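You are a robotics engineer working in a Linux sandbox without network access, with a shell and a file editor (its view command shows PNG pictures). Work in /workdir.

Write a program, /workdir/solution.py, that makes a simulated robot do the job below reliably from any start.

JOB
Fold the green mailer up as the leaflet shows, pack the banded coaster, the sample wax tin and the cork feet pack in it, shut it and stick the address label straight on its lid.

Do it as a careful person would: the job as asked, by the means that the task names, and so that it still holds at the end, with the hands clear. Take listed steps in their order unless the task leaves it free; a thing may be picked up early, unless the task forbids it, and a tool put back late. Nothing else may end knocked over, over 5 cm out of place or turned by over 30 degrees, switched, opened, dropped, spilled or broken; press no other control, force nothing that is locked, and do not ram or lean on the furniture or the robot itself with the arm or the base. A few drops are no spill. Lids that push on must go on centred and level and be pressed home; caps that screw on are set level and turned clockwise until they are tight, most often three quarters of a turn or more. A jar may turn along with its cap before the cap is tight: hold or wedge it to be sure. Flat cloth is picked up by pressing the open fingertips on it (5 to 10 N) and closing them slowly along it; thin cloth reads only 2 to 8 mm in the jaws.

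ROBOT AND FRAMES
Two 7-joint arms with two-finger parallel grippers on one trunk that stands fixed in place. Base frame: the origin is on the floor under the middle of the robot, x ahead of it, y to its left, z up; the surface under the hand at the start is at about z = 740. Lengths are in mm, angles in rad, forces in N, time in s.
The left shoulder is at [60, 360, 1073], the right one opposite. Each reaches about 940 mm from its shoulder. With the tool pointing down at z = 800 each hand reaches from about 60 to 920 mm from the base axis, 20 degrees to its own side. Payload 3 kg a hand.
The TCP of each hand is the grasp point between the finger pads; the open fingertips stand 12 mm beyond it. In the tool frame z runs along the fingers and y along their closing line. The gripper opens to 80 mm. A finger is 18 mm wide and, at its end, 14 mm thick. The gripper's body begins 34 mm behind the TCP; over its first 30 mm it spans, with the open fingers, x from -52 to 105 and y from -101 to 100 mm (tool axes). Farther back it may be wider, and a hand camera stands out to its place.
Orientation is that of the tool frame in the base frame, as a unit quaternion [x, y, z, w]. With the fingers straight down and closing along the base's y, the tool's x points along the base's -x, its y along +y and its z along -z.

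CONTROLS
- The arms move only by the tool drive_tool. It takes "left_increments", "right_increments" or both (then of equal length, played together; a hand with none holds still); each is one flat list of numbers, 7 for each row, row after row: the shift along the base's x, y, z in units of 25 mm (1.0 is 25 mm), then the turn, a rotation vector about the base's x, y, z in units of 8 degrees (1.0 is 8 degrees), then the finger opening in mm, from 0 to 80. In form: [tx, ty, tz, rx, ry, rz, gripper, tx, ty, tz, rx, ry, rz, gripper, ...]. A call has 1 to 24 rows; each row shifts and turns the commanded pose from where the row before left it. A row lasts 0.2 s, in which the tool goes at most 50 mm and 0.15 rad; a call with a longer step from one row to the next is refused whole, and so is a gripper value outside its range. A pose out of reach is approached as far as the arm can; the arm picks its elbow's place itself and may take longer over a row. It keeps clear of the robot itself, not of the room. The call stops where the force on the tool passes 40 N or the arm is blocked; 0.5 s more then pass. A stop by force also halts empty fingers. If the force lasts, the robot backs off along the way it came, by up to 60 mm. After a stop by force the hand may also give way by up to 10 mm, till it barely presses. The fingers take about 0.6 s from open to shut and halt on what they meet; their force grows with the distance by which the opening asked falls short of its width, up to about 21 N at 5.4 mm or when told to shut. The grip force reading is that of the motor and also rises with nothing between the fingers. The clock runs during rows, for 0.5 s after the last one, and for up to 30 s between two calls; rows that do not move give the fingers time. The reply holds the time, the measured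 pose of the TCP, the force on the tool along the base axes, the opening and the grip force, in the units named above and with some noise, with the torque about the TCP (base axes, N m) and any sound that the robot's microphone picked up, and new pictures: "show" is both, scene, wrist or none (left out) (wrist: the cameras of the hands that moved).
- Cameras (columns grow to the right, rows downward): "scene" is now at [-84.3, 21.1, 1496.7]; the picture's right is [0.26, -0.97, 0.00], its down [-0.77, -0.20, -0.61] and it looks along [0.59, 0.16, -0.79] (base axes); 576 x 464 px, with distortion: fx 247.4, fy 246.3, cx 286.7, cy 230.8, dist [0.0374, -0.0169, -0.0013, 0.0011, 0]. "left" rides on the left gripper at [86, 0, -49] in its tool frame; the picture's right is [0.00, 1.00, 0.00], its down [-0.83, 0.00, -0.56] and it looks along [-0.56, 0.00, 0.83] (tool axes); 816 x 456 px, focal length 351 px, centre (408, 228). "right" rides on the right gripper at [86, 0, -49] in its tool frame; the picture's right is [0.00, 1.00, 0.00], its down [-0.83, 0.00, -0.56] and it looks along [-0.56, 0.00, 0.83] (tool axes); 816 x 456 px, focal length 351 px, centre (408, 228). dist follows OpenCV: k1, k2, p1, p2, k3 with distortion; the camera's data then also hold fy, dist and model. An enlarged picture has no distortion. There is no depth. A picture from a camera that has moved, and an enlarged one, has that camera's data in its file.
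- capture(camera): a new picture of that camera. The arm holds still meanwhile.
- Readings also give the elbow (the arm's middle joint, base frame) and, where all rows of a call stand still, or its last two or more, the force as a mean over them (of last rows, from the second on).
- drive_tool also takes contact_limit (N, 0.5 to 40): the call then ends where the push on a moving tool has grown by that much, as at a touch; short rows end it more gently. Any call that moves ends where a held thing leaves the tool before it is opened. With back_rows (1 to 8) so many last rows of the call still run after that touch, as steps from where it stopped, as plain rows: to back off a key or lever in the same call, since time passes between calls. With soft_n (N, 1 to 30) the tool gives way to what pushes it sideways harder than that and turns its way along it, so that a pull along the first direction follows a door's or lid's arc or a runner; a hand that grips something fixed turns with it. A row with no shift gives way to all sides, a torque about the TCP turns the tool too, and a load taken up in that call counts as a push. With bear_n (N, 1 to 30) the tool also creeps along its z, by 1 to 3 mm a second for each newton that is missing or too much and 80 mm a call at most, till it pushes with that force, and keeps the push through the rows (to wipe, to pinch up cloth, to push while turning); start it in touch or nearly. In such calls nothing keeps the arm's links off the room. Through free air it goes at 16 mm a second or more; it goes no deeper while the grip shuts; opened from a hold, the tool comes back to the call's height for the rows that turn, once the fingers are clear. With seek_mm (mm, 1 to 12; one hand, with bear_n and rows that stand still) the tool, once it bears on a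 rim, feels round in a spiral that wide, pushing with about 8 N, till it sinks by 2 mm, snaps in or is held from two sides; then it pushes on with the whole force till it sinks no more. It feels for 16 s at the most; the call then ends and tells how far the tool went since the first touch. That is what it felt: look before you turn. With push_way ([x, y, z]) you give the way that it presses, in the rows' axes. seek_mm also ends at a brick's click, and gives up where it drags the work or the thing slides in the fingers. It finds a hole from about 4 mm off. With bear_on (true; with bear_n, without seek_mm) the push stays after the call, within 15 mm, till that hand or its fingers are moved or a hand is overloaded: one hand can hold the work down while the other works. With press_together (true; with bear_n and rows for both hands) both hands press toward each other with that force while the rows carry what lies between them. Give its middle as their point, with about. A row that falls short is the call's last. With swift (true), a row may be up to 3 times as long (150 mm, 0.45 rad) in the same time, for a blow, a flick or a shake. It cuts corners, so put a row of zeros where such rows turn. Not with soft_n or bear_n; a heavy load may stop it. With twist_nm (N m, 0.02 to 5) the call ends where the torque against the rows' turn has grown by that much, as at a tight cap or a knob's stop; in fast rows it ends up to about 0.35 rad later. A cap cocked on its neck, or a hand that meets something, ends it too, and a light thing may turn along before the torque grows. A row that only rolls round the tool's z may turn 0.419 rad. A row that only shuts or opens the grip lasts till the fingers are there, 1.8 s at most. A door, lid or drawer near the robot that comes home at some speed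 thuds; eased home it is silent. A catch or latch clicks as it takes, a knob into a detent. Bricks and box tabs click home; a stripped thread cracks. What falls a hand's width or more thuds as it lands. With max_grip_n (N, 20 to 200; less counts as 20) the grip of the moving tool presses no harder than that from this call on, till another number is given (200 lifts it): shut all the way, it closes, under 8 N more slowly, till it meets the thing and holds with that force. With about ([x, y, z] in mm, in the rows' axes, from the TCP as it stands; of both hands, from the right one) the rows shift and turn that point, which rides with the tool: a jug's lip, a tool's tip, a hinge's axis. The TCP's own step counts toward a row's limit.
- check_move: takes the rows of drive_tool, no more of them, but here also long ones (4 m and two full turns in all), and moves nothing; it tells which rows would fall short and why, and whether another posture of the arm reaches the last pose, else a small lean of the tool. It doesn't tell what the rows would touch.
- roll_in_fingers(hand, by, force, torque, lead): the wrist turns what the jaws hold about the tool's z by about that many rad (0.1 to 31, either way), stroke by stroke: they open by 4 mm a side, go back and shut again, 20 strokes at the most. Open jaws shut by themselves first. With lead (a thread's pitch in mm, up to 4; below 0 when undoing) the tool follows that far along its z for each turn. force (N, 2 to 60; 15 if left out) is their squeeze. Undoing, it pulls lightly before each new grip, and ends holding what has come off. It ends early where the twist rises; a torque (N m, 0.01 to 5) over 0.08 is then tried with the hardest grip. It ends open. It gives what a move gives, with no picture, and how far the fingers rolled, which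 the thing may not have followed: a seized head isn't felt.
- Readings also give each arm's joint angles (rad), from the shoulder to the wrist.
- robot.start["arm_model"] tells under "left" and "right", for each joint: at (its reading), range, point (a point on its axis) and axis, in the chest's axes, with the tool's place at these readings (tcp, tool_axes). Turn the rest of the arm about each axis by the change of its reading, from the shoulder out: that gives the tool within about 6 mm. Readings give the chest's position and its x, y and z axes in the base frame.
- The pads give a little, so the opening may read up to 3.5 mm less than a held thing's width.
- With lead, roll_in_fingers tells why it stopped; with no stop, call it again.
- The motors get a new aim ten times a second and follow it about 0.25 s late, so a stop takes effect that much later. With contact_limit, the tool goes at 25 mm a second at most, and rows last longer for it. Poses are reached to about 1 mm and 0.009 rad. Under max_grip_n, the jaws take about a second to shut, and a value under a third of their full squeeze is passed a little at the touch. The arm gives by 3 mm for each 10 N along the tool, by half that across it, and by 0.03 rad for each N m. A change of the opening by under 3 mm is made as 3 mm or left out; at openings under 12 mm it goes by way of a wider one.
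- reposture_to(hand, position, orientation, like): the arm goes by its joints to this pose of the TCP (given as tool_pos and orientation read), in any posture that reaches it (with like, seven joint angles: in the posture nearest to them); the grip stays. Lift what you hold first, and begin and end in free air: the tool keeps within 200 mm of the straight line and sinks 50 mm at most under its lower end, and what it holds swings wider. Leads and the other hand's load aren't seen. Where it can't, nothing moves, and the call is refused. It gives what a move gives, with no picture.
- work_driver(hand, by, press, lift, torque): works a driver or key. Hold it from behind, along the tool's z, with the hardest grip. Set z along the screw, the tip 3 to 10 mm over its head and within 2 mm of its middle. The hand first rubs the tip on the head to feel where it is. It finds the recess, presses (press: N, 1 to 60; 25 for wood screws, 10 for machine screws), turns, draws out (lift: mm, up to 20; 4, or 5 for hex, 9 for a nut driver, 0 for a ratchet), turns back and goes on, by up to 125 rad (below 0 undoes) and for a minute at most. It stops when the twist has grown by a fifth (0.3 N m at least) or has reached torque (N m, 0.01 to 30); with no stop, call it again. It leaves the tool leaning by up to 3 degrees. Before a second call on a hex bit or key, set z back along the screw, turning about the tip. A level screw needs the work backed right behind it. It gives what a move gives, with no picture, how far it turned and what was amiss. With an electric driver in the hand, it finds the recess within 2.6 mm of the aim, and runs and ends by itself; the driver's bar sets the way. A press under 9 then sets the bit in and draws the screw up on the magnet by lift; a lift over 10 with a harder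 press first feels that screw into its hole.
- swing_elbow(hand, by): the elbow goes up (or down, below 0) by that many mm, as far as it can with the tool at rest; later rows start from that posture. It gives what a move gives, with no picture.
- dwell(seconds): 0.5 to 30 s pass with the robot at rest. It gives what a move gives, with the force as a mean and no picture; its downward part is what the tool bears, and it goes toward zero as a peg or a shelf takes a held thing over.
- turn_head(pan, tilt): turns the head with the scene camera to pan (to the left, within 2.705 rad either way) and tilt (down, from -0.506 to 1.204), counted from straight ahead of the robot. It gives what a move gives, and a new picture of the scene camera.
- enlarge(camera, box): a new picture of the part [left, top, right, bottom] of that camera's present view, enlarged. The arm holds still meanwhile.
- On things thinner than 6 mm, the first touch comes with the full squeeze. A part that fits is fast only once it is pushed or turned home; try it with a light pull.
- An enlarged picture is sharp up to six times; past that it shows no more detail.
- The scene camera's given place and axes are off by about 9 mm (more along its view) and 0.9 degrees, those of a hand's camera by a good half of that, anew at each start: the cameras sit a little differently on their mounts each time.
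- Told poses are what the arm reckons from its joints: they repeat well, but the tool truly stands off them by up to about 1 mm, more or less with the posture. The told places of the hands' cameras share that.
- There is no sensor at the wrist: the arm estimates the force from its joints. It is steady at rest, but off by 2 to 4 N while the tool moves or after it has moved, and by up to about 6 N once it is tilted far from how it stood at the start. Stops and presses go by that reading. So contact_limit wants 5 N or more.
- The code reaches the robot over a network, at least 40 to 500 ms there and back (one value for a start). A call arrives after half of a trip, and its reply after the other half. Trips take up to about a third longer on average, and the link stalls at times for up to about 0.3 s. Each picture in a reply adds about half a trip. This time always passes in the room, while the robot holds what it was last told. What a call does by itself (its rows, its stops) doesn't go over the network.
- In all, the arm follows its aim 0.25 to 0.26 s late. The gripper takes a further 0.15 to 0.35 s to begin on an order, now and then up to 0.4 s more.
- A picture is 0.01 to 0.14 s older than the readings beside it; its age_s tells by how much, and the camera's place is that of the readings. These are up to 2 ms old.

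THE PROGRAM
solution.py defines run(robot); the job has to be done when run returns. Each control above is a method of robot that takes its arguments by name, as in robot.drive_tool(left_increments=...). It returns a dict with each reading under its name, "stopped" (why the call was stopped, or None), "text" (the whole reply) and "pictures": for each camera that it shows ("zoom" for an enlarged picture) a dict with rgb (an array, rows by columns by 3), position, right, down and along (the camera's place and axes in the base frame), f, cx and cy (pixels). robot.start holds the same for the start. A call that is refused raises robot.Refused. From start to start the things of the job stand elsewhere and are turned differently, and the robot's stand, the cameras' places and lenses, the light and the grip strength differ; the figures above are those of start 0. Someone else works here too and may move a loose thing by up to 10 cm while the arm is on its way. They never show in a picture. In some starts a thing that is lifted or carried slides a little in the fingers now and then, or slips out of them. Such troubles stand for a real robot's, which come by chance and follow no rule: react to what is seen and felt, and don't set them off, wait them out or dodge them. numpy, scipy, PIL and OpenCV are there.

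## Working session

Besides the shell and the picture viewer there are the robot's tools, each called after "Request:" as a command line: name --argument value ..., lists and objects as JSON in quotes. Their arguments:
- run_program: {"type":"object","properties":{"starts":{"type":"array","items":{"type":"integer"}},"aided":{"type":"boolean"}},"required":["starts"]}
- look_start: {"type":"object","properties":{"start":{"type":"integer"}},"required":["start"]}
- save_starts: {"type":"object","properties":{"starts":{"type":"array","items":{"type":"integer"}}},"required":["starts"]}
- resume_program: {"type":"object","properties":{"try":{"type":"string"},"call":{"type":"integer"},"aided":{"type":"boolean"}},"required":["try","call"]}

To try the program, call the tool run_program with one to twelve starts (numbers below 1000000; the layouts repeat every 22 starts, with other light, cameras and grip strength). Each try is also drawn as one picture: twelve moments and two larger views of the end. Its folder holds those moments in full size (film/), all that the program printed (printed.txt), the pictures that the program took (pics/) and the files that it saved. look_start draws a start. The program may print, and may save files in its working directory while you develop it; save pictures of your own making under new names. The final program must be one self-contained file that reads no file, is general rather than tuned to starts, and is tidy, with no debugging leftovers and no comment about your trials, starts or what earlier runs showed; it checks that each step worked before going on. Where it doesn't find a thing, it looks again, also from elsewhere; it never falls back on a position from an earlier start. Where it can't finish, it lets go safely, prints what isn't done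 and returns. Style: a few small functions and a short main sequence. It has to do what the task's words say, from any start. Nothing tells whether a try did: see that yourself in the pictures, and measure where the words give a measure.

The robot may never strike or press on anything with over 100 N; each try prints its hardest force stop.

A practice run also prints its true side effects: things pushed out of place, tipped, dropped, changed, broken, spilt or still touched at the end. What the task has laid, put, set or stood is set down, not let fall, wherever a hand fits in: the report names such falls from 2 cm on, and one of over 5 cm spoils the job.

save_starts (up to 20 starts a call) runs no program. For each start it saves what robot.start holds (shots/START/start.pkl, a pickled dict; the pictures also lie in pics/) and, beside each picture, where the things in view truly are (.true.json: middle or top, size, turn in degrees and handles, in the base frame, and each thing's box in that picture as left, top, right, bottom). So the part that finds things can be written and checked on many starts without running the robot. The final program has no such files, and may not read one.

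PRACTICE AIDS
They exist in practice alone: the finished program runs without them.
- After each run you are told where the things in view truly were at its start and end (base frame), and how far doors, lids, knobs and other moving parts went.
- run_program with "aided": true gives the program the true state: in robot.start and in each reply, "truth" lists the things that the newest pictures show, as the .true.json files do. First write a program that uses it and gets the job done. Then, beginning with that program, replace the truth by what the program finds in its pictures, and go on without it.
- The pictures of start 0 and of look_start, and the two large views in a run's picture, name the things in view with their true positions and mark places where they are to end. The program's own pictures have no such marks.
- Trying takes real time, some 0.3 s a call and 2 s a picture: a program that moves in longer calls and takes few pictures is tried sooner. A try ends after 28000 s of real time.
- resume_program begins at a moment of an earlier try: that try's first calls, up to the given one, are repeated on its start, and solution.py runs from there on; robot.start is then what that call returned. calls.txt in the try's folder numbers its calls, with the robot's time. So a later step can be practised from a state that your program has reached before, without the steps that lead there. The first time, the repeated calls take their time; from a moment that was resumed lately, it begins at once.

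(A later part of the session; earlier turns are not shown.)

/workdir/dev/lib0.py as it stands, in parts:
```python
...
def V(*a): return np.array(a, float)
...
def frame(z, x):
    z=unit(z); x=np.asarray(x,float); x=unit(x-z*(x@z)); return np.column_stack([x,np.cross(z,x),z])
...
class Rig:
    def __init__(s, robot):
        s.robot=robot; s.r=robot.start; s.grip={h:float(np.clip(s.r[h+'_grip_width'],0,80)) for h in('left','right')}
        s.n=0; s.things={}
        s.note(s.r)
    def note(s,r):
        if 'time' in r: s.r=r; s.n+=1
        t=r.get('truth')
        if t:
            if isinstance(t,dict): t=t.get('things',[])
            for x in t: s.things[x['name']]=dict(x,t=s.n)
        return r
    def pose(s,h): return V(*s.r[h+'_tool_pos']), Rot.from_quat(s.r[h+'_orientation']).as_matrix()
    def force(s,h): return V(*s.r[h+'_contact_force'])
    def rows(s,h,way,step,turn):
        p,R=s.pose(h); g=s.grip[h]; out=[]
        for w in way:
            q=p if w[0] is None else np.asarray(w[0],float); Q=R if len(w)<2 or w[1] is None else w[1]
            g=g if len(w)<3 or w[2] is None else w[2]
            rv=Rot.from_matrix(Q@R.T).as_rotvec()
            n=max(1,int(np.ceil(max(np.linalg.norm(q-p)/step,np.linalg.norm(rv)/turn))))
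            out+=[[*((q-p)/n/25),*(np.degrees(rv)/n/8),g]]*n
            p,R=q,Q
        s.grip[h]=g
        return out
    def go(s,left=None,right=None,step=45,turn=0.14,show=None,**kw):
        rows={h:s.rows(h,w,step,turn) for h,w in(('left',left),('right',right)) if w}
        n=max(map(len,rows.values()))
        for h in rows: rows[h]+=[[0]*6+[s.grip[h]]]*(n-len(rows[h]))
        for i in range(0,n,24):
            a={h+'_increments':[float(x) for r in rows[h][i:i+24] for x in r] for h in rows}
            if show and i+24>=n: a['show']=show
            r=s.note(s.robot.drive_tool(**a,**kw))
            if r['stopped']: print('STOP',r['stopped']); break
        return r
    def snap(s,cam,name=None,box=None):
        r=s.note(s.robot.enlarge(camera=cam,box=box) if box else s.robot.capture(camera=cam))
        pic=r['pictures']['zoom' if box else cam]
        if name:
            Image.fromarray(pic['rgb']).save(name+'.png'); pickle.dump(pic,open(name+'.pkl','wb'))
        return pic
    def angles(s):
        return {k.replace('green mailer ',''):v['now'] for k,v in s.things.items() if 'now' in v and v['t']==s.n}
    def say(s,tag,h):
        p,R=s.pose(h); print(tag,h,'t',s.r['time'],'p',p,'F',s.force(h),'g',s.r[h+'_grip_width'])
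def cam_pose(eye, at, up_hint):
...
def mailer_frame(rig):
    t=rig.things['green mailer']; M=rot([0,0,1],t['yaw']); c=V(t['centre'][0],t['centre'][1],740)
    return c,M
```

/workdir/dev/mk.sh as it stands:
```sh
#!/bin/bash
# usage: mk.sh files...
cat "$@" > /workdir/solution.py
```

View /workdir/pics/rect.png

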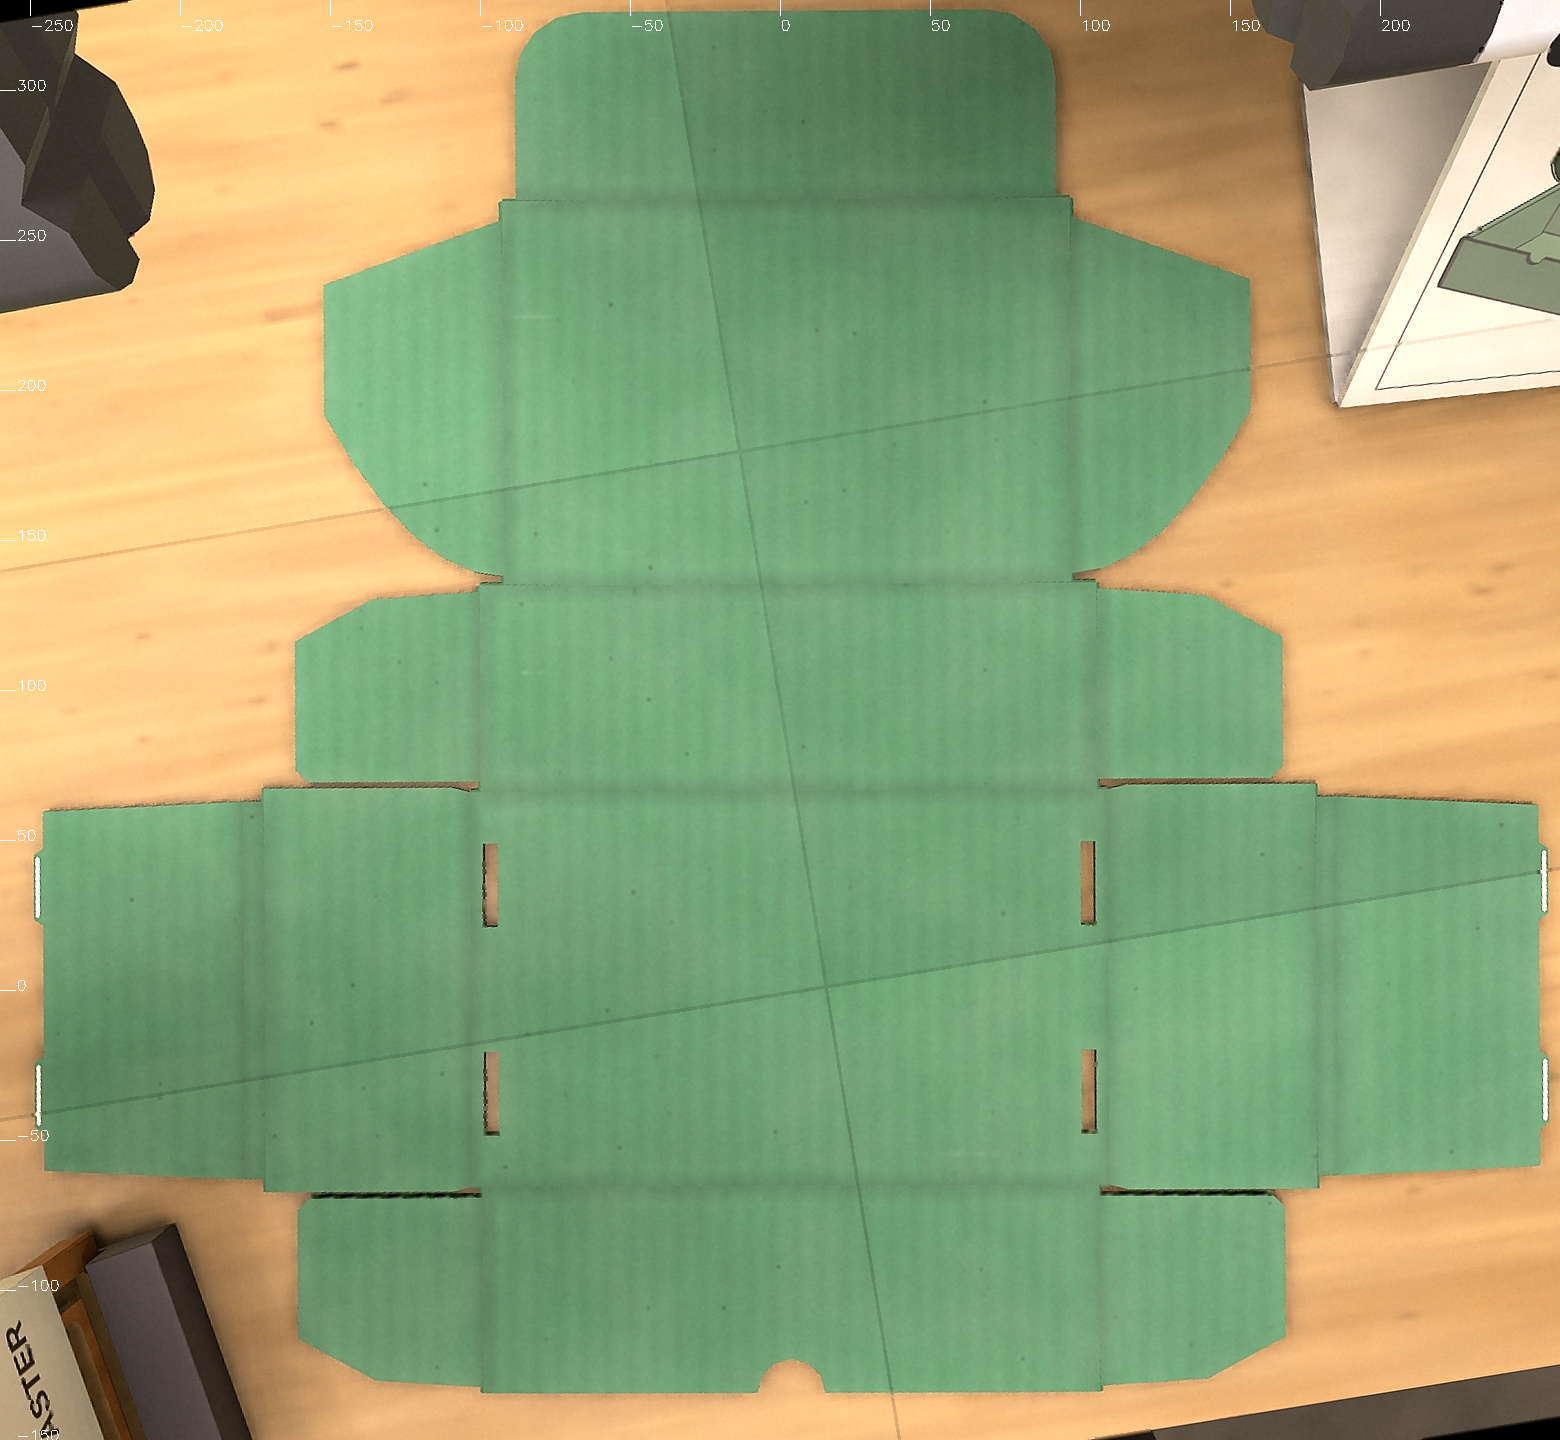

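```bash
cd /workdir; cat > dev/e2.py <<'EOF'
def run(robot):
    g=Rig(robot)
    c,M=mailer_frame(g)
    W=lambda *a: c+M@V(*a)
    def P(tip,z,x,grip=0):
        R=M@frame(z,x); return (W(*tip)-12*R[:,2],R,grip)
    def look(tag):
        g.snap('scene'); t=g.things['green mailer']
        print(tag,g.angles(),t['centre'],t['yaw'],t['tilt'])
    zl=[0.42,0,-0.9]
    g.go(left=[P((-80,20,120),zl,[1,0,0])],right=[P((70,-146,200),[0,0,-1],[0,-1,0])])
    g.go(left=[P((-80,20,15),zl,[1,0,0])],right=[P((70,-146,20),[0,0,-1],[0,-1,0])])
    g.say('pre','left'); g.say('pre','right')
    g.go(left=[P((-80,20,-3),zl,[1,0,0])],contact_limit=12); g.say('hold','left')
    for z in (4,2,1,0,-1):
        g.go(right=[P((70,-146,z),[0,0,-1],[0,-1,0])]); g.say(f'z{z}','right')
    g.say('hold','left')
    L=66.4
    def arc(a,press): 
        a=np.radians(a); return P((70,-63.8-(L-press)*np.cos(a)-9,L*np.sin(a)),[0,0,-1],[0,-1,0])
    g.go(right=[arc(0,0)]); g.say('touch','right'); look('t')
    g.go(right=[arc(0,1.5)]); g.say('push','right'); look('p')
    for a in (5,10,20,30):
        g.go(right=[arc(a,1.5)],step=4); g.say(f'arc{a}','right'); look(a)
    def push(a,h):
        a=np.radians(a); return P((70,-63.8-h/np.tan(a)-9-1.5,h),[0,0,-1],[0,-1,0])
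    for a in (45,60,90,110):
        g.go(right=[push(a,L*np.sin(np.radians(min(a,60)))-10)],step=10); g.say(f'push{a}','right'); look(a)
        p,R=g.pose('right')
        g.go(right=[(p+M@V(0,-50,0),R)],step=10); look('released')
        g.note(robot.dwell(seconds=3)); look('later')
        g.go(right=[(p,R)],step=10)
EOF
dev/mk.sh dev/lib0.py dev/e2.py
```

```text
(no output)
```

Request:
run_program --starts '[2]' --aided true

```text
start 2: the program ran to its end; ended at 53 s after 48 calls; force stops 1, the hardest at 43 N; side effects: pk box is still touched; picture: runs/005_start2/film.png
truly, at the start (base frame, mm): green mailer middle [491.0, 54.0, 741.0], turned -98.0 degrees; banded coaster middle [525.0, 348.0, 791.0], turned -90.0 degrees; green mailer inside top [495.0, 53.0, 743.0], turned -98.0 degrees; sample wax tin middle [662.0, 256.0, 748.0], turned -100.0 degrees; cork feet pack middle [572.0, 501.0, 748.0], turned 42.0 degrees; address label middle [445.0, -299.0, 815.0], turned -97.0 degrees; coaster stand middle [525.0, 348.0, 748.0], turned -113.0 degrees; green mailer left inner wall middle [520.0, 262.0, 741.0], turned to 0.0 degrees (shut 90.0, open 0.0); green mailer right outer wall middle [471.0, -82.0, 741.0], turned to 0.0 degrees (shut 90.0, open 0.0); green mailer right wall top middle [466.0, -118.0, 741.0], turned to 0.0 degrees (shut 90.0, open 0.0); green mailer left wall top middle [515.0, 226.0, 741.0], turned to 0.0 degrees (shut 90.0, open 0.0); green mailer right back ear middle [568.0, -87.0, 741.0], turned to 0.0 degrees (shut 90.0, open 0.0); green mailer right inner wall middle [461.0, -154.0, 741.0], turned to 0.0 degrees (shut 90.0, open 0.0); green mailer right front ear middle [377.0, -60.0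, 741.0], turned to -0.0 degrees (shut 90.0, open 0.0); green mailer left outer wall middle [510.0, 189.0, 741.0], turned to 0.0 degrees (shut 90.0, open 0.0); green mailer back wall middle [587.0, 40.0, 741.0], turned to -0.0 degrees (shut 90.0, open 0.0)
truly, at the end (base frame, mm): green mailer middle [492.0, 53.0, 741.0], turned -98.0 degrees; banded coaster middle [525.0, 348.0, 791.0], turned -90.0 degrees; green mailer inside top [496.0, 53.0, 743.0], turned -98.0 degrees; sample wax tin middle [662.0, 256.0, 748.0], turned -100.0 degrees; cork feet pack middle [572.0, 501.0, 748.0], turned 42.0 degrees; address label middle [445.0, -299.0, 815.0], turned -97.0 degrees; green mailer left outer wall middle [511.0, 189.0, 742.0], turned to 0.0 degrees (shut 90.0, open 0.0); green mailer left back ear middle [605.0, 167.0, 742.0], turned to 0.0 degrees (shut 90.0, open 0.0); green mailer left wall top middle [516.0, 226.0, 742.0], turned to -0.0 degrees (shut 90.0, open 0.0); green mailer right front ear middle [378.0, -60.0, 742.0], turned to 0.0 degrees (shut 90.0, open 0.0); green mailer front wall middle [395.0, 67.0, 741.0], turned to 0.0 degrees (shut 90.0, open 0.0); green mailer right outer wall middle [472.0, -82.0, 742.0], turned to 0.0 degrees (shut 90.0, open 0.0); green mailer back wall middle [588.0, 40.0, 741.0], turned to 0.0 degrees (shut 90.0, open 0.0); green mailer left front ear middle [415.0, 195.0, 742.0], turned to 0.0 degrees (shut 90.0, open 0.0); green mailer left inner wall middle [522.0, 261.0, 742.0], turned to -0.0 degrees (shut 90.0, open 0.0); green mailer right wall top middle [467.0, -119.0, 742.0], turned to -0.0 degrees (shut 90.0, open 0.0)
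truly, parts that move: green mailer left inner wall turns from 90 (shut) to 0 (open) degrees: 0 at the start, 0 to 0 on the way, -0 at the end; green mailer right outer wall turns from 90 (shut) to 0 (open) degrees: 0 at the start, 0 to 0 on the way, 0 at the end; green mailer right wall top turns from 90 (shut) to 0 (open) degrees: 0 at the start, 0 to 0 on the way, -0 at the end; green mailer left wall top turns from 90 (shut) to 0 (open) degrees: 0 at the start, 0 to 0 on the way, -0 at the end; green mailer right back ear turns from 90 (shut) to 0 (open) degrees: 0 at the start, 0 to 0 on the way, 0 at the end; green mailer right inner wall turns from 90 (shut) to 0 (open) degrees: 0 at the start, 0 to 0 on the way, -0 at the end; green mailer right front ear turns from 90 (shut) to 0 (open) degrees: -0 at the start, -0 to -0 on the way, 0 at the end; green mailer left outer wall turns from 90 (shut) to 0 (open) degrees: 0 at the start, 0 to 0 on the way, 0 at the end
 0.0, 'left outer wall': 0.0, 'back wall': 0.0, 'left back ear': 0.0, 'left front ear': 0.0, 'front wall': 0.0, 'left lid wing': 0.0} [491.0, 54.0, 741.0] -98.0 0
released {'left inner wall': -0.0, 'right outer wall': 0.0, 'right wall top': -0.0, 'left wall top': -0.0, 'right front ear': 0.0, 'left outer wall': 0.0, 'back wall': 0.0, 'left back ear': 0.0, 'left front ear': 0.0, 'front wall': 0.0, 'left lid wing': 0.0} [491.0, 54.0, 741.0] -98.0 0
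later {'left inner wall': -0.0, 'right outer wall': 0.0, 'right wall top': -0.0, 'left wall top': -0.0, 'left outer wall': 0.0, 'back wall': 0.0, 'left back ear': 0.0, 'left front ear': 0.0, 'front wall': 0.0, 'left lid wing': 0.0} [491.0, 54.0, 741.0] -98.0 0
push90 right t 36.4 p [407.6  -5.6 799.4] F [-0.1  0.3 -1.5] g 0.0
90 {'left inner wall': -0.0, 'right outer wall': 0.0, 'right wall top': -0.0, 'left wall top': -0.0, 'right inner wall': -0.0, 'right front ear': 0.0, 'left outer wall': 0.0, 'back wall': -0.0, 'left back ear': 0.0, 'left front ear': 0.0, 'front wall': 0.0} [491.0, 54.0, 741.0] -98.0 0
released {'left inner wall': -0.0, 'right outer wall': 0.0, 'right wall top': -0.0, 'left wall top': -0.0, 'right front ear': 0.0, 'left outer wall': 0.0, 'back wall': 0.0, 'left back ear': 0.0, 'left front ear': 0.0, 'front wall': 0.0, 'left lid wing': 0.0} [491.0, 54.0, 741.0] -98.0 0
later {'left inner wall': -0.0, 'right outer wall': 0.0, 'right wall top': -0.0, 'left wall top': -0.0, 'left outer wall': 0.0, 'back wall': -0.0, 'left back ear': 0.0, 'left front ear': 0.0, 'front wall': 0.0, 'left lid wing': 0.0} [491.0, 54.0, 741.0] -98.0 0
push110 right t 45.2 p [425.   -7.  799.6] F [-0.4  0.3 -0.5] g 0.0
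110 {'left inner wall': -0.0, 'right outer wall': 0.0, 'right wall top': -0.0, 'left wall top': -0.0, 'right inner wall': -0.0, 'right front ear': 0.0, 'left outer wall': 0.0, 'back wall': 0.0, 'left back ear': 0.0, 'left front ear': 0.0, 'front wall': 0.0} [491.0, 54.0, 741.0] -98.0 0
released {'left inner wall': -0.0, 'right outer wall': 0.0, 'right wall top': -0.0, 'left wall top': -0.0, 'right front ear': 0.0, 'left outer wall': 0.0, 'back wall': 0.0, 'left back ear': 0.0, 'left front ear': 0.0, 'front wall': 0.0} [492.0, 53.0, 741.0] -98.0 0
later {'left inner wall': -0.0, 'right outer wall': 0.0, 'right wall top': -0.0, 'left wall top': -0.0, 'right front ear': 0.0, 'left outer wall': 0.0, 'back wall': 0.0, 'left back ear': 0.0, 'left front ear': 0.0, 'front wall': 0.0} [492.0, 53.0, 741.0] -98.0 0
```

```bash
cd /workdir/runs/005*; cat printed.txt
```

```text
pre left t 4.2 p [522.6 135.2 764.9] F [-0.1 -0.3  0.6] g 0.0
pre right t 4.2 p [336.8   5.1 772.6] F [ 1.1 -0.2 -0.6] g 0.0
STOP stopped in row 1 (left hand): the force on the tool changed by as much as was asked; the commanded pose now lies on the row's line, as far along as the tool got
hold left t 5.6 p [522.9 134.9 758. ] F [0.7 0.  0.5] g 0.0
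z4 right t 6.5 p [336.7   4.6 755.2] F [0.7 0.  0. ] g 0.0
z2 right t 7.3 p [336.7   5.3 754.6] F [ 0.6 -0.1 -0.3] g 0.0
z1 right t 8.1 p [337.    5.2 753.2] F [ 0.5 -0.3 -0.7] g 0.0
z0 right t 8.9 p [336.9   5.  752.1] F [-0.1 -0.7 -0.1] g 0.0
z-1 right t 9.8 p [335.8   5.  751.4] F [ 0.5 -0.4 -0.7] g 0.0
hold left t 9.8 p [522.7 134.9 758. ] F [0.4 0.2 0.8] g 0.0
touch right t 10.6 p [337.9   4.7 751.2] F [-15.1  -0.1   1.7] g 0.0
t {'left inner wall': -0.0, 'right outer wall': 0.0, 'right wall top': -0.0, 'left wall top': -0.0, 'right front ear': -0.0, 'left outer wall': 0.0, 'back wall': 0.0, 'left back ear': 0.0, 'left front ear': 0.0, 'front wall': 0.0, 'left lid wing': 0.0} [491.0, 54.0, 741.0] -98.0 0
push right t 11.6 p [338.2   4.6 751.2] F [-31.    1.6   2.1] g 0.0
p {'left inner wall': -0.0, 'right outer wall': 0.0, 'right wall top': -0.0, 'left wall top': -0.0, 'left outer wall': 0.0, 'back wall': -0.0, 'left back ear': 0.0, 'left front ear': 0.0, 'front wall': 0.0, 'left lid wing': 0.0} [491.0, 54.0, 741.0] -98.0 0
STOP stopped in row 3 (right hand): the force on the tool passed its limit at 43 N (the readings are from after the stop); the commanded pose is now the measured one
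arc5 right t 13.0 p [337.5   3.9 751.1] F [-4.6 -5.   0.5] g 8.8
5 {'left inner wall': -0.0, 'right outer wall': 0.0, 'right wall top': -0.0, 'left wall top': -0.0, 'left outer wall': 0.0, 'back wall': 0.0, 'left back ear': 0.0, 'left front ear': 0.0, 'front wall': 0.0, 'left lid wing': 0.0} [491.0, 54.0, 741.0] -98.0 0
arc10 right t 14.7 p [347.3   4.6 763.6] F [ 0.9 -1.1 -1.7] g 0.0
10 {'left inner wall': -0.0, 'right outer wall': 0.0, 'right wall top': -0.0, 'left wall top': -0.0, 'left outer wall': 0.0, 'back wall': 0.0, 'left back ear': 0.0, 'left front ear': 0.0, 'front wall': 0.0, 'left lid wing': 0.0} [491.0, 54.0, 741.0] -98.0 0
arc20 right t 16.1 p [348.7   2.9 774.6] F [ 0.  -1.  -0.9] g 0.0
20 {'left inner wall': -0.0, 'right outer wall': 0.0, 'right wall top': -0.0, 'left wall top': -0.0, 'left outer wall': 0.0, 'back wall': -0.0, 'left back ear': 0.0, 'left front ear': 0.0, 'front wall': 0.0, 'left lid wing': 0.0} [491.0, 54.0, 741.0] -98.0 0
arc30 right t 17.5 p [353.    2.7 785.4] F [ 0.5 -0.4 -1.5] g 0.0
30 {'left inner wall': -0.0, 'right outer wall': 0.0, 'right wall top': -0.0, 'left wall top': -0.0, 'left outer wall': 0.0, 'back wall': 0.0, 'left back ear': 0.0, 'left front ear': 0.0, 'front wall': 0.0, 'left lid wing': 0.0} [491.0, 54.0, 741.0] -98.0 0
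push45 right t 18.7 p [371.3   0.3 788.7] F [-0.8  0.2 -0.4] g 0.0
45 {'left inner wall': -0.0, 'right outer wall': 0.0, 'right wall top': -0.0, 'left wall top': -0.0, 'left outer wall': 0.0, 'back wall': -0.0, 'left back ear': 0.0, 'left front ear': 0.0, 'front wall': 0.0, 'left lid wing': 0.0} [491.0, 54.0, 742.0] -98.0 0
released {'left inner wall': -0.0, 'right outer wall': 0.0, 'left wall top': -0.0, 'left outer wall': 0.0, 'back wall': 0.0, 'left back ear': 0.0, 'left front ear': 0.0, 'front wall': 0.0, 'left lid wing': 0.0, 'lid': -0.0} [491.0, 54.0, 741.0] -98.0 0
later {'left inner wall': -0.0, 'right outer wall': 0.0, 'left wall top': -0.0, 'left outer wall': 0.0, 'back wall': 0.0, 'left back ear': 0.0, 'left front ear': 0.0, 'front wall': 0.0, 'left lid wing': 0.0, 'lid': -0.0} [491.0, 54.0, 741.0] -98.0 0
push60 right t 27.3 p [380.6  -1.3 800. ] F [ 0.6 -0.4 -1.2] g 0.0
60 {'left inner wall': -0.0, 'right outer wall': 0.0, 'right wall top': -0.0, 'left wall top': -0.0, 'right front ear': 0.0, 'left outer wall': 0.0, 'back wall': 0.0, 'left back ear': 0.0, 'left front ear': 0.0, 'front wall': 0.0, 'left lid wing': 0.0} [491.0, 54.0, 741.0] -98.0 0
released {'left inner wall': -0.0, 'right outer wall': 0.0, 'right wall top': -0.0, 'left wall top': -0.0, 'right front ear': 0.0, 'left outer wall': 0.0, 'back wall': 0.0, 'left back ear': 0.0, 'left front ear': 0.0, 'front wall': 0.0, 'left lid wing': 0.0} [491.0, 54.0, 741.0] -98.0 0
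later {'left inner wall': -0.0, 'right outer wall': 0.0, 'right wall top': -0.0, 'left wall top': -0.0, 'left outer wall': 0.0, 'back wall': 0.0, 'left back ear': 0.0, 'left front ear': 0.0, 'front wall': 0.0, 'left lid wing': 0.0} [491.0, 54.0, 741.0] -98.0 0
push90 right t 36.4 p [407.6  -5.6 799.4] F [-0.1  0.3 -1.5] g 0.0
90 {'left inner wall': -0.0, 'right outer wall': 0.0, 'right wall top': -0.0, 'left wall top': -0.0, 'right inner wall': -0.0, 'right front ear': 0.0, 'left outer wall': 0.0, 'back wall': -0.0, 'left back ear': 0.0, 'left front ear': 0.0, 'front wall': 0.0} [491.0, 54.0, 741.0] -98.0 0
released {'left inner wall': -0.0, 'right outer wall': 0.0, 'right wall top': -0.0, 'left wall top': -0.0, 'right front ear': 0.0, 'left outer wall': 0.0, 'back wall': 0.0, 'left back ear': 0.0, 'left front ear': 0.0, 'front wall': 0.0, 'left lid wing': 0.0} [491.0, 54.0, 741.0] -98.0 0
later {'left inner wall': -0.0, 'right outer wall': 0.0, 'right wall top': -0.0, 'left wall top': -0.0, 'left outer wall': 0.0, 'back wall': -0.0, 'left back ear': 0.0, 'left front ear': 0.0, 'front wall': 0.0, 'left lid wing': 0.0} [491.0, 54.0, 741.0] -98.0 0
push110 right t 45.2 p [425.   -7.  799.6] F [-0.4  0.3 -0.5] g 0.0
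110 {'left inner wall': -0.0, 'right outer wall': 0.0, 'right wall top': -0.0, 'left wall top': -0.0, 'right inner wall': -0.0, 'right front ear': 0.0, 'left outer wall': 0.0, 'back wall': 0.0, 'left back ear': 0.0, 'left front ear': 0.0, 'front wall': 0.0} [491.0, 54.0, 741.0] -98.0 0
released {'left inner wall': -0.0, 'right outer wall': 0.0, 'right wall top': -0.0, 'left wall top': -0.0, 'right front ear': 0.0, 'left outer wall': 0.0, 'back wall': 0.0, 'left back ear': 0.0, 'left front ear': 0.0, 'front wall': 0.0} [492.0, 53.0, 741.0] -98.0 0
later {'left inner wall': -0.0, 'right outer wall': 0.0, 'right wall top': -0.0, 'left wall top': -0.0, 'right front ear': 0.0, 'left outer wall': 0.0, 'back wall': 0.0, 'left back ear': 0.0, 'left front ear': 0.0, 'front wall': 0.0} [492.0, 53.0, 741.0] -98.0 0
```

View /workdir/runs/005_start2/film.png

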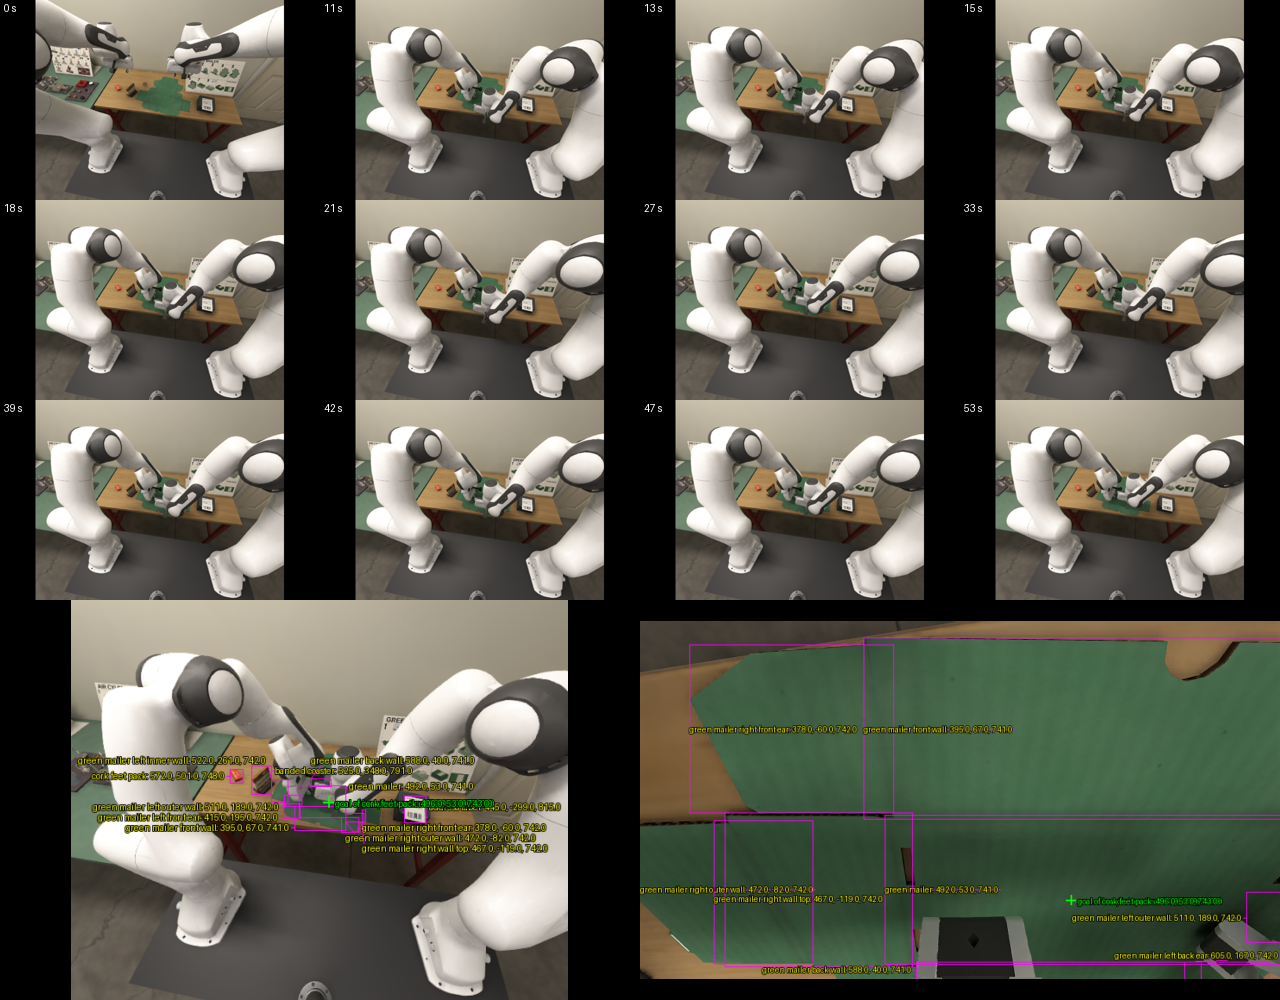

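```bash
cd /workdir; python3 - <<'EOF'
s=open('dev/lib0.py').read()
s=s.replace("s.n=0; s.things={}","s.n=0; s.things={}; s.cmd={h:s.pose(h) for h in('left','right')}")
s=s.replace("p,R=s.pose(h); g=s.grip[h]; out=[]","p,R=s.cmd[h]; g=s.grip[h]; out=[]")
s=s.replace("        s.grip[h]=g\n","        s.grip[h]=g; s.cmd[h]=(p,R)\n")
s=s.replace("if r['stopped']: print('STOP',r['stopped']); break","""if r['stopped']:
                print('STOP',r['stopped'])
                for h in rows: s.cmd[h]=s.pose(h)
                break""")
s=s.replace("print(tag,h,'t',s.r['time'],'p',p,'F'","print(tag,h,'t',s.r['time'],'p',p,'err',p-s.cmd[h][0],'F'")
s=s.replace("""    def angles(s):
        return {k.replace('green mailer ',''):v['now'] for k,v in s.things.items() if 'now' in v and v['t']==s.n}""",
"""    def angles(s):
        return ' '.join(''.join(w[0] for w in k.split()[2:]).upper()+'=%d'%v['now'] for k,v in sorted(s.things.items()) if 'now' in v and v['t']==s.n and abs(v['now'])>0.5)""")
open('dev/lib0.py','w').write(s)
EOF
cat > dev/e2.py <<'EOF'
def run(robot):
    g=Rig(robot)
    c,M=mailer_frame(g)
    W=lambda *a: c+M@V(*a)
    def P(tip,z,x,grip=0):
        R=M@frame(z,x); return (W(*tip)-12*R[:,2],R,grip)
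    def look(tag):
        g.snap('right'); t=g.things['green mailer']
        print('   ',tag,g.angles(),t['centre'],t['yaw'],t['tilt'])
    zl=[0.42,0,-0.9]
    g.go(left=[P((-80,20,120),zl,[1,0,0])],right=[P((70,-143,200),[0,0,-1],[0,-1,0])])
    g.go(left=[P((-80,20,15),zl,[1,0,0])],right=[P((70,-143,20),[0,0,-1],[0,-1,0])])
    g.say('pre','left'); g.say('pre','right')
    g.go(left=[P((-80,20,4),zl,[1,0,0])],step=5); g.say('hold','left')
    for z in (2,1,0,-1,0):
        g.go(right=[P((70,-143,z),[0,0,-1],[0,-1,0])],step=5); g.say(f'z{z}','right')
    g.say('hold','left'); print(g.r['text'])
    L=66.4
    def arc(a,press): 
        a=np.radians(a); return P((70,-63.8-(L-press)*np.cos(a)-9,L*np.sin(a)),[0,0,-1],[0,-1,0])
    g.go(right=[arc(0,0)]); g.say('touch','right'); look('t')
    g.go(right=[arc(0,1)]); g.say('push','right'); look('p')
    for a in (5,10,20,30):
        g.go(right=[arc(a,1)],step=4); g.say(f'arc{a}','right'); look(a)
    def push(a,h):
        a=np.radians(a); return P((70,-63.8-h/np.tan(a)-9-1.5,h),[0,0,-1],[0,-1,0])
    for a in (45,60,90,110):
        g.go(right=[push(a,L*np.sin(np.radians(min(a,60)))-10)],step=10); g.say(f'push{a}','right'); look(a)
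        p,R=g.cmd['right']
        g.go(right=[(p+M@V(0,-50,0),R)],step=10); look('released')
        g.note(robot.dwell(seconds=3)); look('later')
        g.go(right=[(p,R)],step=10)
EOF
dev/mk.sh dev/lib0.py dev/e2.py
```

```text
(no output)
```

Request:
run_program --starts '[1]' --aided true

```text
start 1: the program ran to its end; ended at 51 s after 48 calls; force stops 0; side effects: pk box is still touched; picture: runs/006_start1/film.png
truly, at the start (base frame, mm): green mailer middle [410.0, 85.0, 741.0], turned -99.0 degrees; banded coaster middle [322.0, 318.0, 791.0], turned -90.0 degrees; green mailer inside top [414.0, 84.0, 743.0], turned -99.0 degrees; sample wax tin middle [341.0, 425.0, 748.0], turned -175.0 degrees; cork feet pack middle [503.0, 432.0, 748.0], turned 126.0 degrees; address label middle [426.0, -325.0, 815.0], turned -77.0 degrees; green mailer left inner wall middle [443.0, 292.0, 741.0], turned to 0.0 degrees (shut 90.0, open 0.0); green mailer left wall top middle [437.0, 257.0, 741.0], turned to 0.0 degrees (shut 90.0, open 0.0); coaster stand middle [322.0, 318.0, 748.0], turned -80.0 degrees; green mailer tuck flap middle [693.0, 40.0, 741.0], turned to -0.0 degrees (shut 90.0, open 0.0); green mailer right lid wing middle [584.0, -61.0, 741.0], turned to 0.0 degrees (shut 90.0, open 0.0); green mailer left outer wall middle [432.0, 220.0, 741.0], turned to 0.0 degrees (shut 90.0, open 0.0); green mailer lid middle [601.0, 55.0, 741.0], turned to -0.0 degrees (shut 90.0, open 0.0); green mailer left front ear middle [335.0, 227.0, 741.0], turned to -0.0 degrees (shut 90.0, open 0.0); green mailer left back ear middle [525.0, 197.0, 741.0], turned to 0.0 degrees (shut 90.0, open 0.0); mailer leaflet middle [650.0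, -335.0, 873.0], turned -94.0 degrees
truly, at the end (base frame, mm): green mailer middle [412.0, 85.0, 741.0], turned -99.0 degrees; banded coaster middle [322.0, 318.0, 791.0], turned -90.0 degrees; green mailer inside top [415.0, 84.0, 743.0], turned -99.0 degrees; sample wax tin middle [341.0, 425.0, 748.0], turned -175.0 degrees; cork feet pack middle [503.0, 432.0, 748.0], turned 126.0 degrees; address label middle [426.0, -325.0, 815.0], turned -77.0 degrees; green mailer left outer wall middle [432.0, 220.0, 741.0], turned to 0.0 degrees (shut 90.0, open 0.0); green mailer left back ear middle [526.0, 198.0, 742.0], turned to 0.0 degrees (shut 90.0, open 0.0); green mailer right front ear middle [297.0, -28.0, 742.0], turned to -0.0 degrees (shut 90.0, open 0.0); green mailer left wall top middle [437.0, 257.0, 742.0], turned to -0.0 degrees (shut 90.0, open 0.0); green mailer front wall middle [315.0, 99.0, 742.0], turned to 0.6 degrees (shut 90.0, open 0.0); green mailer right outer wall middle [391.0, -51.0, 742.0], turned to -0.0 degrees (shut 90.0, open 0.0); green mailer back wall middle [508.0, 70.0, 741.0], turned to 0.0 degrees (shut 90.0, open 0.0); green mailer left front ear middle [336.0, 226.0, 742.0], turned to 0.0 degrees (shut 90.0, open 0.0); green mailer left inner wall middle [443.0, 293.0, 742.0], turned to -0.0 degrees (shut 90.0, open 0.0); green mailer right wall top middle [386.0, -87.0, 742.0], turned to -0.0 degrees (shut 90.0, open 0.0)
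truly, parts that move: green mailer left inner wall turns from 90 (shut) to 0 (open) degrees: 0 at the start, 0 to 0 on the way, -0 at the end; green mailer left wall top turns from 90 (shut) to 0 (open) degrees: 0 at the start, 0 to 0 on the way, -0 at the end; green mailer tuck flap turns from 90 (shut) to 0 (open) degrees: -0 at the start, -0 to -0 on the way, -0 at the end; green mailer right lid wing turns from 90 (shut) to 0 (open) degrees: 0 at the start, 0 to 0 on the way, 0 at the end; green mailer left outer wall turns from 90 (shut) to 0 (open) degrees: 0 at the start, 0 to 0 on the way, 0 at the end; green mailer lid turns from 90 (shut) to 0 (open) degrees: -0 at the start, -0 to -0 on the way, -0 at the end; green mailer left front ear turns from 90 (shut) to 0 (open) degrees: -0 at the start, -0 to -0 on the way, 0 at the end; green mailer left back ear turns from 90 (shut) to 0 (open) degrees: 0 at the start, 0 to 0 on the way, 0 at the end
.3 2.8] F [-2.6  0.3  6.4] g 0.0
time: 10.0
left_tool_pos: [443.4, 166.2, 757.7]
left_orientation: [-0.634, 0.742, -0.141, -0.163]
left_contact_force: [-2.6, 0.3, 6.4]
left_moment: [0.13, 0.11, 0.05]
left_grip_width: 0.0
left_grasp_force: 19.9
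left_joint angles: [0.147, 0.431, 0.298, 2.496, 1.213, 0.318, 0.648]
left_elbow: [258.0, 305.9, 1327.2]
right_tool_pos: [257.5, 37.6, 752.2]
right_orientation: [0.078, 0.997, -0.001, -0.001]
right_contact_force: [-0.3, 1.6, 2.6]
right_moment: [0.06, -0.05, 0.08]
right_grip_width: 0.0
right_grasp_force: 31.2
right_joint angles: [0.852, 0.454, 0.18, 2.513, -0.403, 0.199, 1.566]
right_elbow: [187.9, -191.0, 1321.1]
right joints allow a turn about the tool's z of: [1.571, -5.76]
chest position: [-0.2, -0.0, 1073.0]
chest axes: [[1.0, 0.0, 0.0001], [0.0, 1.0, 0.0], [-0.0001, 0.0, 1.0]]
head pan, tilt: [0.086, 0.967]
touch right t 10.8 p [261.2  36.8 752.4] err [-0.4 -0.8  0.4] F [-1.7  0.8  2.3] g 0.0
    t  [410.0, 85.0, 741.0] -99.0 0
push right t 11.7 p [262.1  37.1 752.3] err [-0.5 -0.4  0.3] F [-2.3  0.2  2.5] g 0.0
    p  [411.0, 85.0, 741.0] -99.0 0
arc5 right t 12.8 p [263.   37.  758.6] err [ 0.2 -0.4  0.8] F [-1.2 -0.3  2.9] g 0.0
    5 FW=0 [411.0, 85.0, 741.0] -99.0 0
arc10 right t 13.9 p [263.9  37.3 763.9] err [ 0.4 -0.   0.4] F [-2.4  0.7  1.9] g 0.0
    10 FW=0 [412.0, 85.0, 741.0] -99.0 0
arc20 right t 15.2 p [266.5  36.2 774.7] err [ 0.1 -0.7 -0. ] F [-0.9  0.5  1.7] g 0.0
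    20 FW=0 [412.0, 85.0, 741.0] -99.0 0
arc30 right t 16.6 p [271.1  35.2 785.6] err [-0.1 -0.9  0.4] F [ 1.3 -0.2  2.1] g 0.0
    30 FW=0 [412.0, 85.0, 741.0] -99.0 0
push45 right t 17.7 p [289.6  32.5 789.6] err [ 0.4 -0.8  0.6] F [-1.3  1.1  1.7] g 0.0
    45 FW=0 [412.0, 85.0, 741.0] -99.0 0
    released FW=0 [412.0, 85.0, 741.0] -99.0 0
    later FW=0 [412.0, 85.0, 741.0] -99.0 0
push60 right t 26.3 p [298.5  31.2 799.6] err [-0.1 -0.6  0.1] F [-1.3 -0.7  1.8] g 0.0
    60 FW=0 [412.0, 85.0, 741.0] -99.0 0
    released FW=0 [412.0, 85.0, 741.0] -99.0 0
    later FW=0 [412.0, 85.0, 741.0] -99.0 0
push90 right t 35.0 p [326.   26.2 799.9] err [ 0.3 -1.3  0.4] F [-0.9 -0.4  1.1] g 0.0
    90 FW=0 [412.0, 85.0, 741.0] -99.0 0
    released FW=0 [412.0, 85.0, 741.0] -99.0 0
    later FW=0 [412.0, 85.0, 741.0] -99.0 0
push110 right t 43.9 p [342.9  24.3 800.3] err [ 0.2 -0.5  0.8] F [-1.5  0.3  2.7] g 0.0
    110 FW=0 [412.0, 85.0, 741.0] -99.0 0
    released FW=0 [412.0, 85.0, 741.0] -99.0 0
    later FW=0 [412.0, 85.0, 741.0] -99.0 0
```

```bash
cd /workdir/runs/006*; head -42 printed.txt
```

```text
pre left t 4.3 p [443.  166.  766.1] err [-0.1  0.1  0.2] F [-2.2 -0.4  1.3] g 0.0
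pre right t 4.3 p [258.   36.8 772.4] err [ 0.2 -1.4  0.4] F [ 0.5 -0.1  3.4] g 0.0
hold left t 5.5 p [443.3 166.2 757.7] err [0.2 0.3 2.8] F [-2.5  0.6  6.4] g 0.0
z2 right t 6.9 p [257.9  38.  754.1] err [ 0.1 -0.2  0.1] F [-0.4 -0.2  2.5] g 0.0
z1 right t 7.7 p [257.5  37.8 753.2] err [-0.3 -0.4  0.2] F [-0.4  2.4  2.4] g 0.0
z0 right t 8.4 p [257.7  37.6 752.4] err [-0.1 -0.6  0.4] F [-0.3  1.7  2.6] g 0.0
z-1 right t 9.2 p [257.7  37.6 752.2] err [-0.1 -0.6  1.2] F [-0.3  0.8  5.2] g 0.0
z0 right t 10.0 p [257.5  37.6 752.2] err [-0.3 -0.6  0.2] F [-0.3  1.6  2.6] g 0.0
hold left t 10.0 p [443.4 166.2 757.7] err [0.3 0.3 2.8] F [-2.6  0.3  6.4] g 0.0
time: 10.0
left_tool_pos: [443.4, 166.2, 757.7]
left_orientation: [-0.634, 0.742, -0.141, -0.163]
left_contact_force: [-2.6, 0.3, 6.4]
left_moment: [0.13, 0.11, 0.05]
left_grip_width: 0.0
left_grasp_force: 19.9
left_joint angles: [0.147, 0.431, 0.298, 2.496, 1.213, 0.318, 0.648]
left_elbow: [258.0, 305.9, 1327.2]
right_tool_pos: [257.5, 37.6, 752.2]
right_orientation: [0.078, 0.997, -0.001, -0.001]
right_contact_force: [-0.3, 1.6, 2.6]
right_moment: [0.06, -0.05, 0.08]
right_grip_width: 0.0
right_grasp_force: 31.2
right_joint angles: [0.852, 0.454, 0.18, 2.513, -0.403, 0.199, 1.566]
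right_elbow: [187.9, -191.0, 1321.1]
right joints allow a turn about the tool's z of: [1.571, -5.76]
chest position: [-0.2, -0.0, 1073.0]
chest axes: [[1.0, 0.0, 0.0001], [0.0, 1.0, 0.0], [-0.0001, 0.0, 1.0]]
head pan, tilt: [0.086, 0.967]
touch right t 10.8 p [261.2  36.8 752.4] err [-0.4 -0.8  0.4] F [-1.7  0.8  2.3] g 0.0
    t  [410.0, 85.0, 741.0] -99.0 0
push right t 11.7 p [262.1  37.1 752.3] err [-0.5 -0.4  0.3] F [-2.3  0.2  2.5] g 0.0
    p  [411.0, 85.0, 741.0] -99.0 0
arc5 right t 12.8 p [263.   37.  758.6] err [ 0.2 -0.4  0.8] F [-1.2 -0.3  2.9] g 0.0
    5 FW=0 [411.0, 85.0, 741.0] -99.0 0
arc10 right t 13.9 p [263.9  37.3 763.9] err [ 0.4 -0.   0.4] F [-2.4  0.7  1.9] g 0.0
    10 FW=0 [412.0, 85.0, 741.0] -99.0 0
arc20 right t 15.2 p [266.5  36.2 774.7] err [ 0.1 -0.7 -0. ] F [-0.9  0.5  1.7] g 0.0
    20 FW=0 [412.0, 85.0, 741.0] -99.0 0
arc30 right t 16.6 p [271.1  35.2 785.6] err [-0.1 -0.9  0.4] F [ 1.3 -0.2  2.1] g 0.0
    30 FW=0 [412.0, 85.0, 741.0] -99.0 0
```

```bash
cd /workdir; cat > dev/e3.py <<'EOF'
def run(robot):
    g=Rig(robot)
    F={}
    def upd(): F['c'],F['M']=mailer_frame(g)
    upd()
    W=lambda *a: F['c']+F['M']@V(*a)
    def P(tip,z,x,grip=0,off=(0,0,12)):
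        R=F['M']@frame(z,x); return (W(*tip)-R@V(*off),R,grip)
    def look(tag):
        g.snap('right'); t=g.things['green mailer']
        print('   ',tag,g.angles(),t['centre'],t['yaw'],t['tilt'],'F',F['M'].T@g.force('right'),'L',F['M'].T@g.force('left'))
    zl=[0.42,0,-0.9]
    g.go(left=[P((-85,30,120),zl,[1,0,0])],right=[P((70,-143,200),[0,0,-1],[0,-1,0])])
    g.go(left=[P((-85,30,15),zl,[1,0,0])],right=[P((70,-143,40),[0,0,-1],[0,-1,0])])
    g.go(left=[P((-85,30,-3),zl,[1,0,0])],step=5); g.say('hold','left')
    L=66.4
    s,c=np.sin(np.radians(15)),np.cos(np.radians(15))
    for name,z,x,grip,off in [('side',[0,0,-1],[0,-1,0],0,(-9,0,12)),
                              ('pad',[0,0,-1],[1,0,0],80,(0,40,12)),
                              ('back',[0,0,-1],[1,0,0],0,(0,-14,12)),
                              ('side over',[0,-s,-c],[0,-1,0],0,(-9,0,12)),
                              ]:
        upd(); print(name)
        def arc(a,press,dz=0): 
            a=np.radians(a); return P((80,-63.8-(L-press)*np.cos(a),L*np.sin(a)+dz),z,x,grip,off)
        if name=='pad':
            z=[0,-0.1,-1]
        g.go(right=[arc(0,-4,40)]); g.go(right=[arc(0,-4,8)]); g.go(right=[arc(0,-4,-0.3)],step=4); g.say('down','right')
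        g.go(right=[arc(0,2.0,-0.3)],step=3); look('push')
        for a in (3,8,16):
            g.go(right=[arc(a,2.0)],step=3); look(a)
        g.go(right=[arc(16,-10)],step=5); look('rel')
EOF
dev/mk.sh dev/lib0.py dev/e3.py
```

```text
(no output)
```

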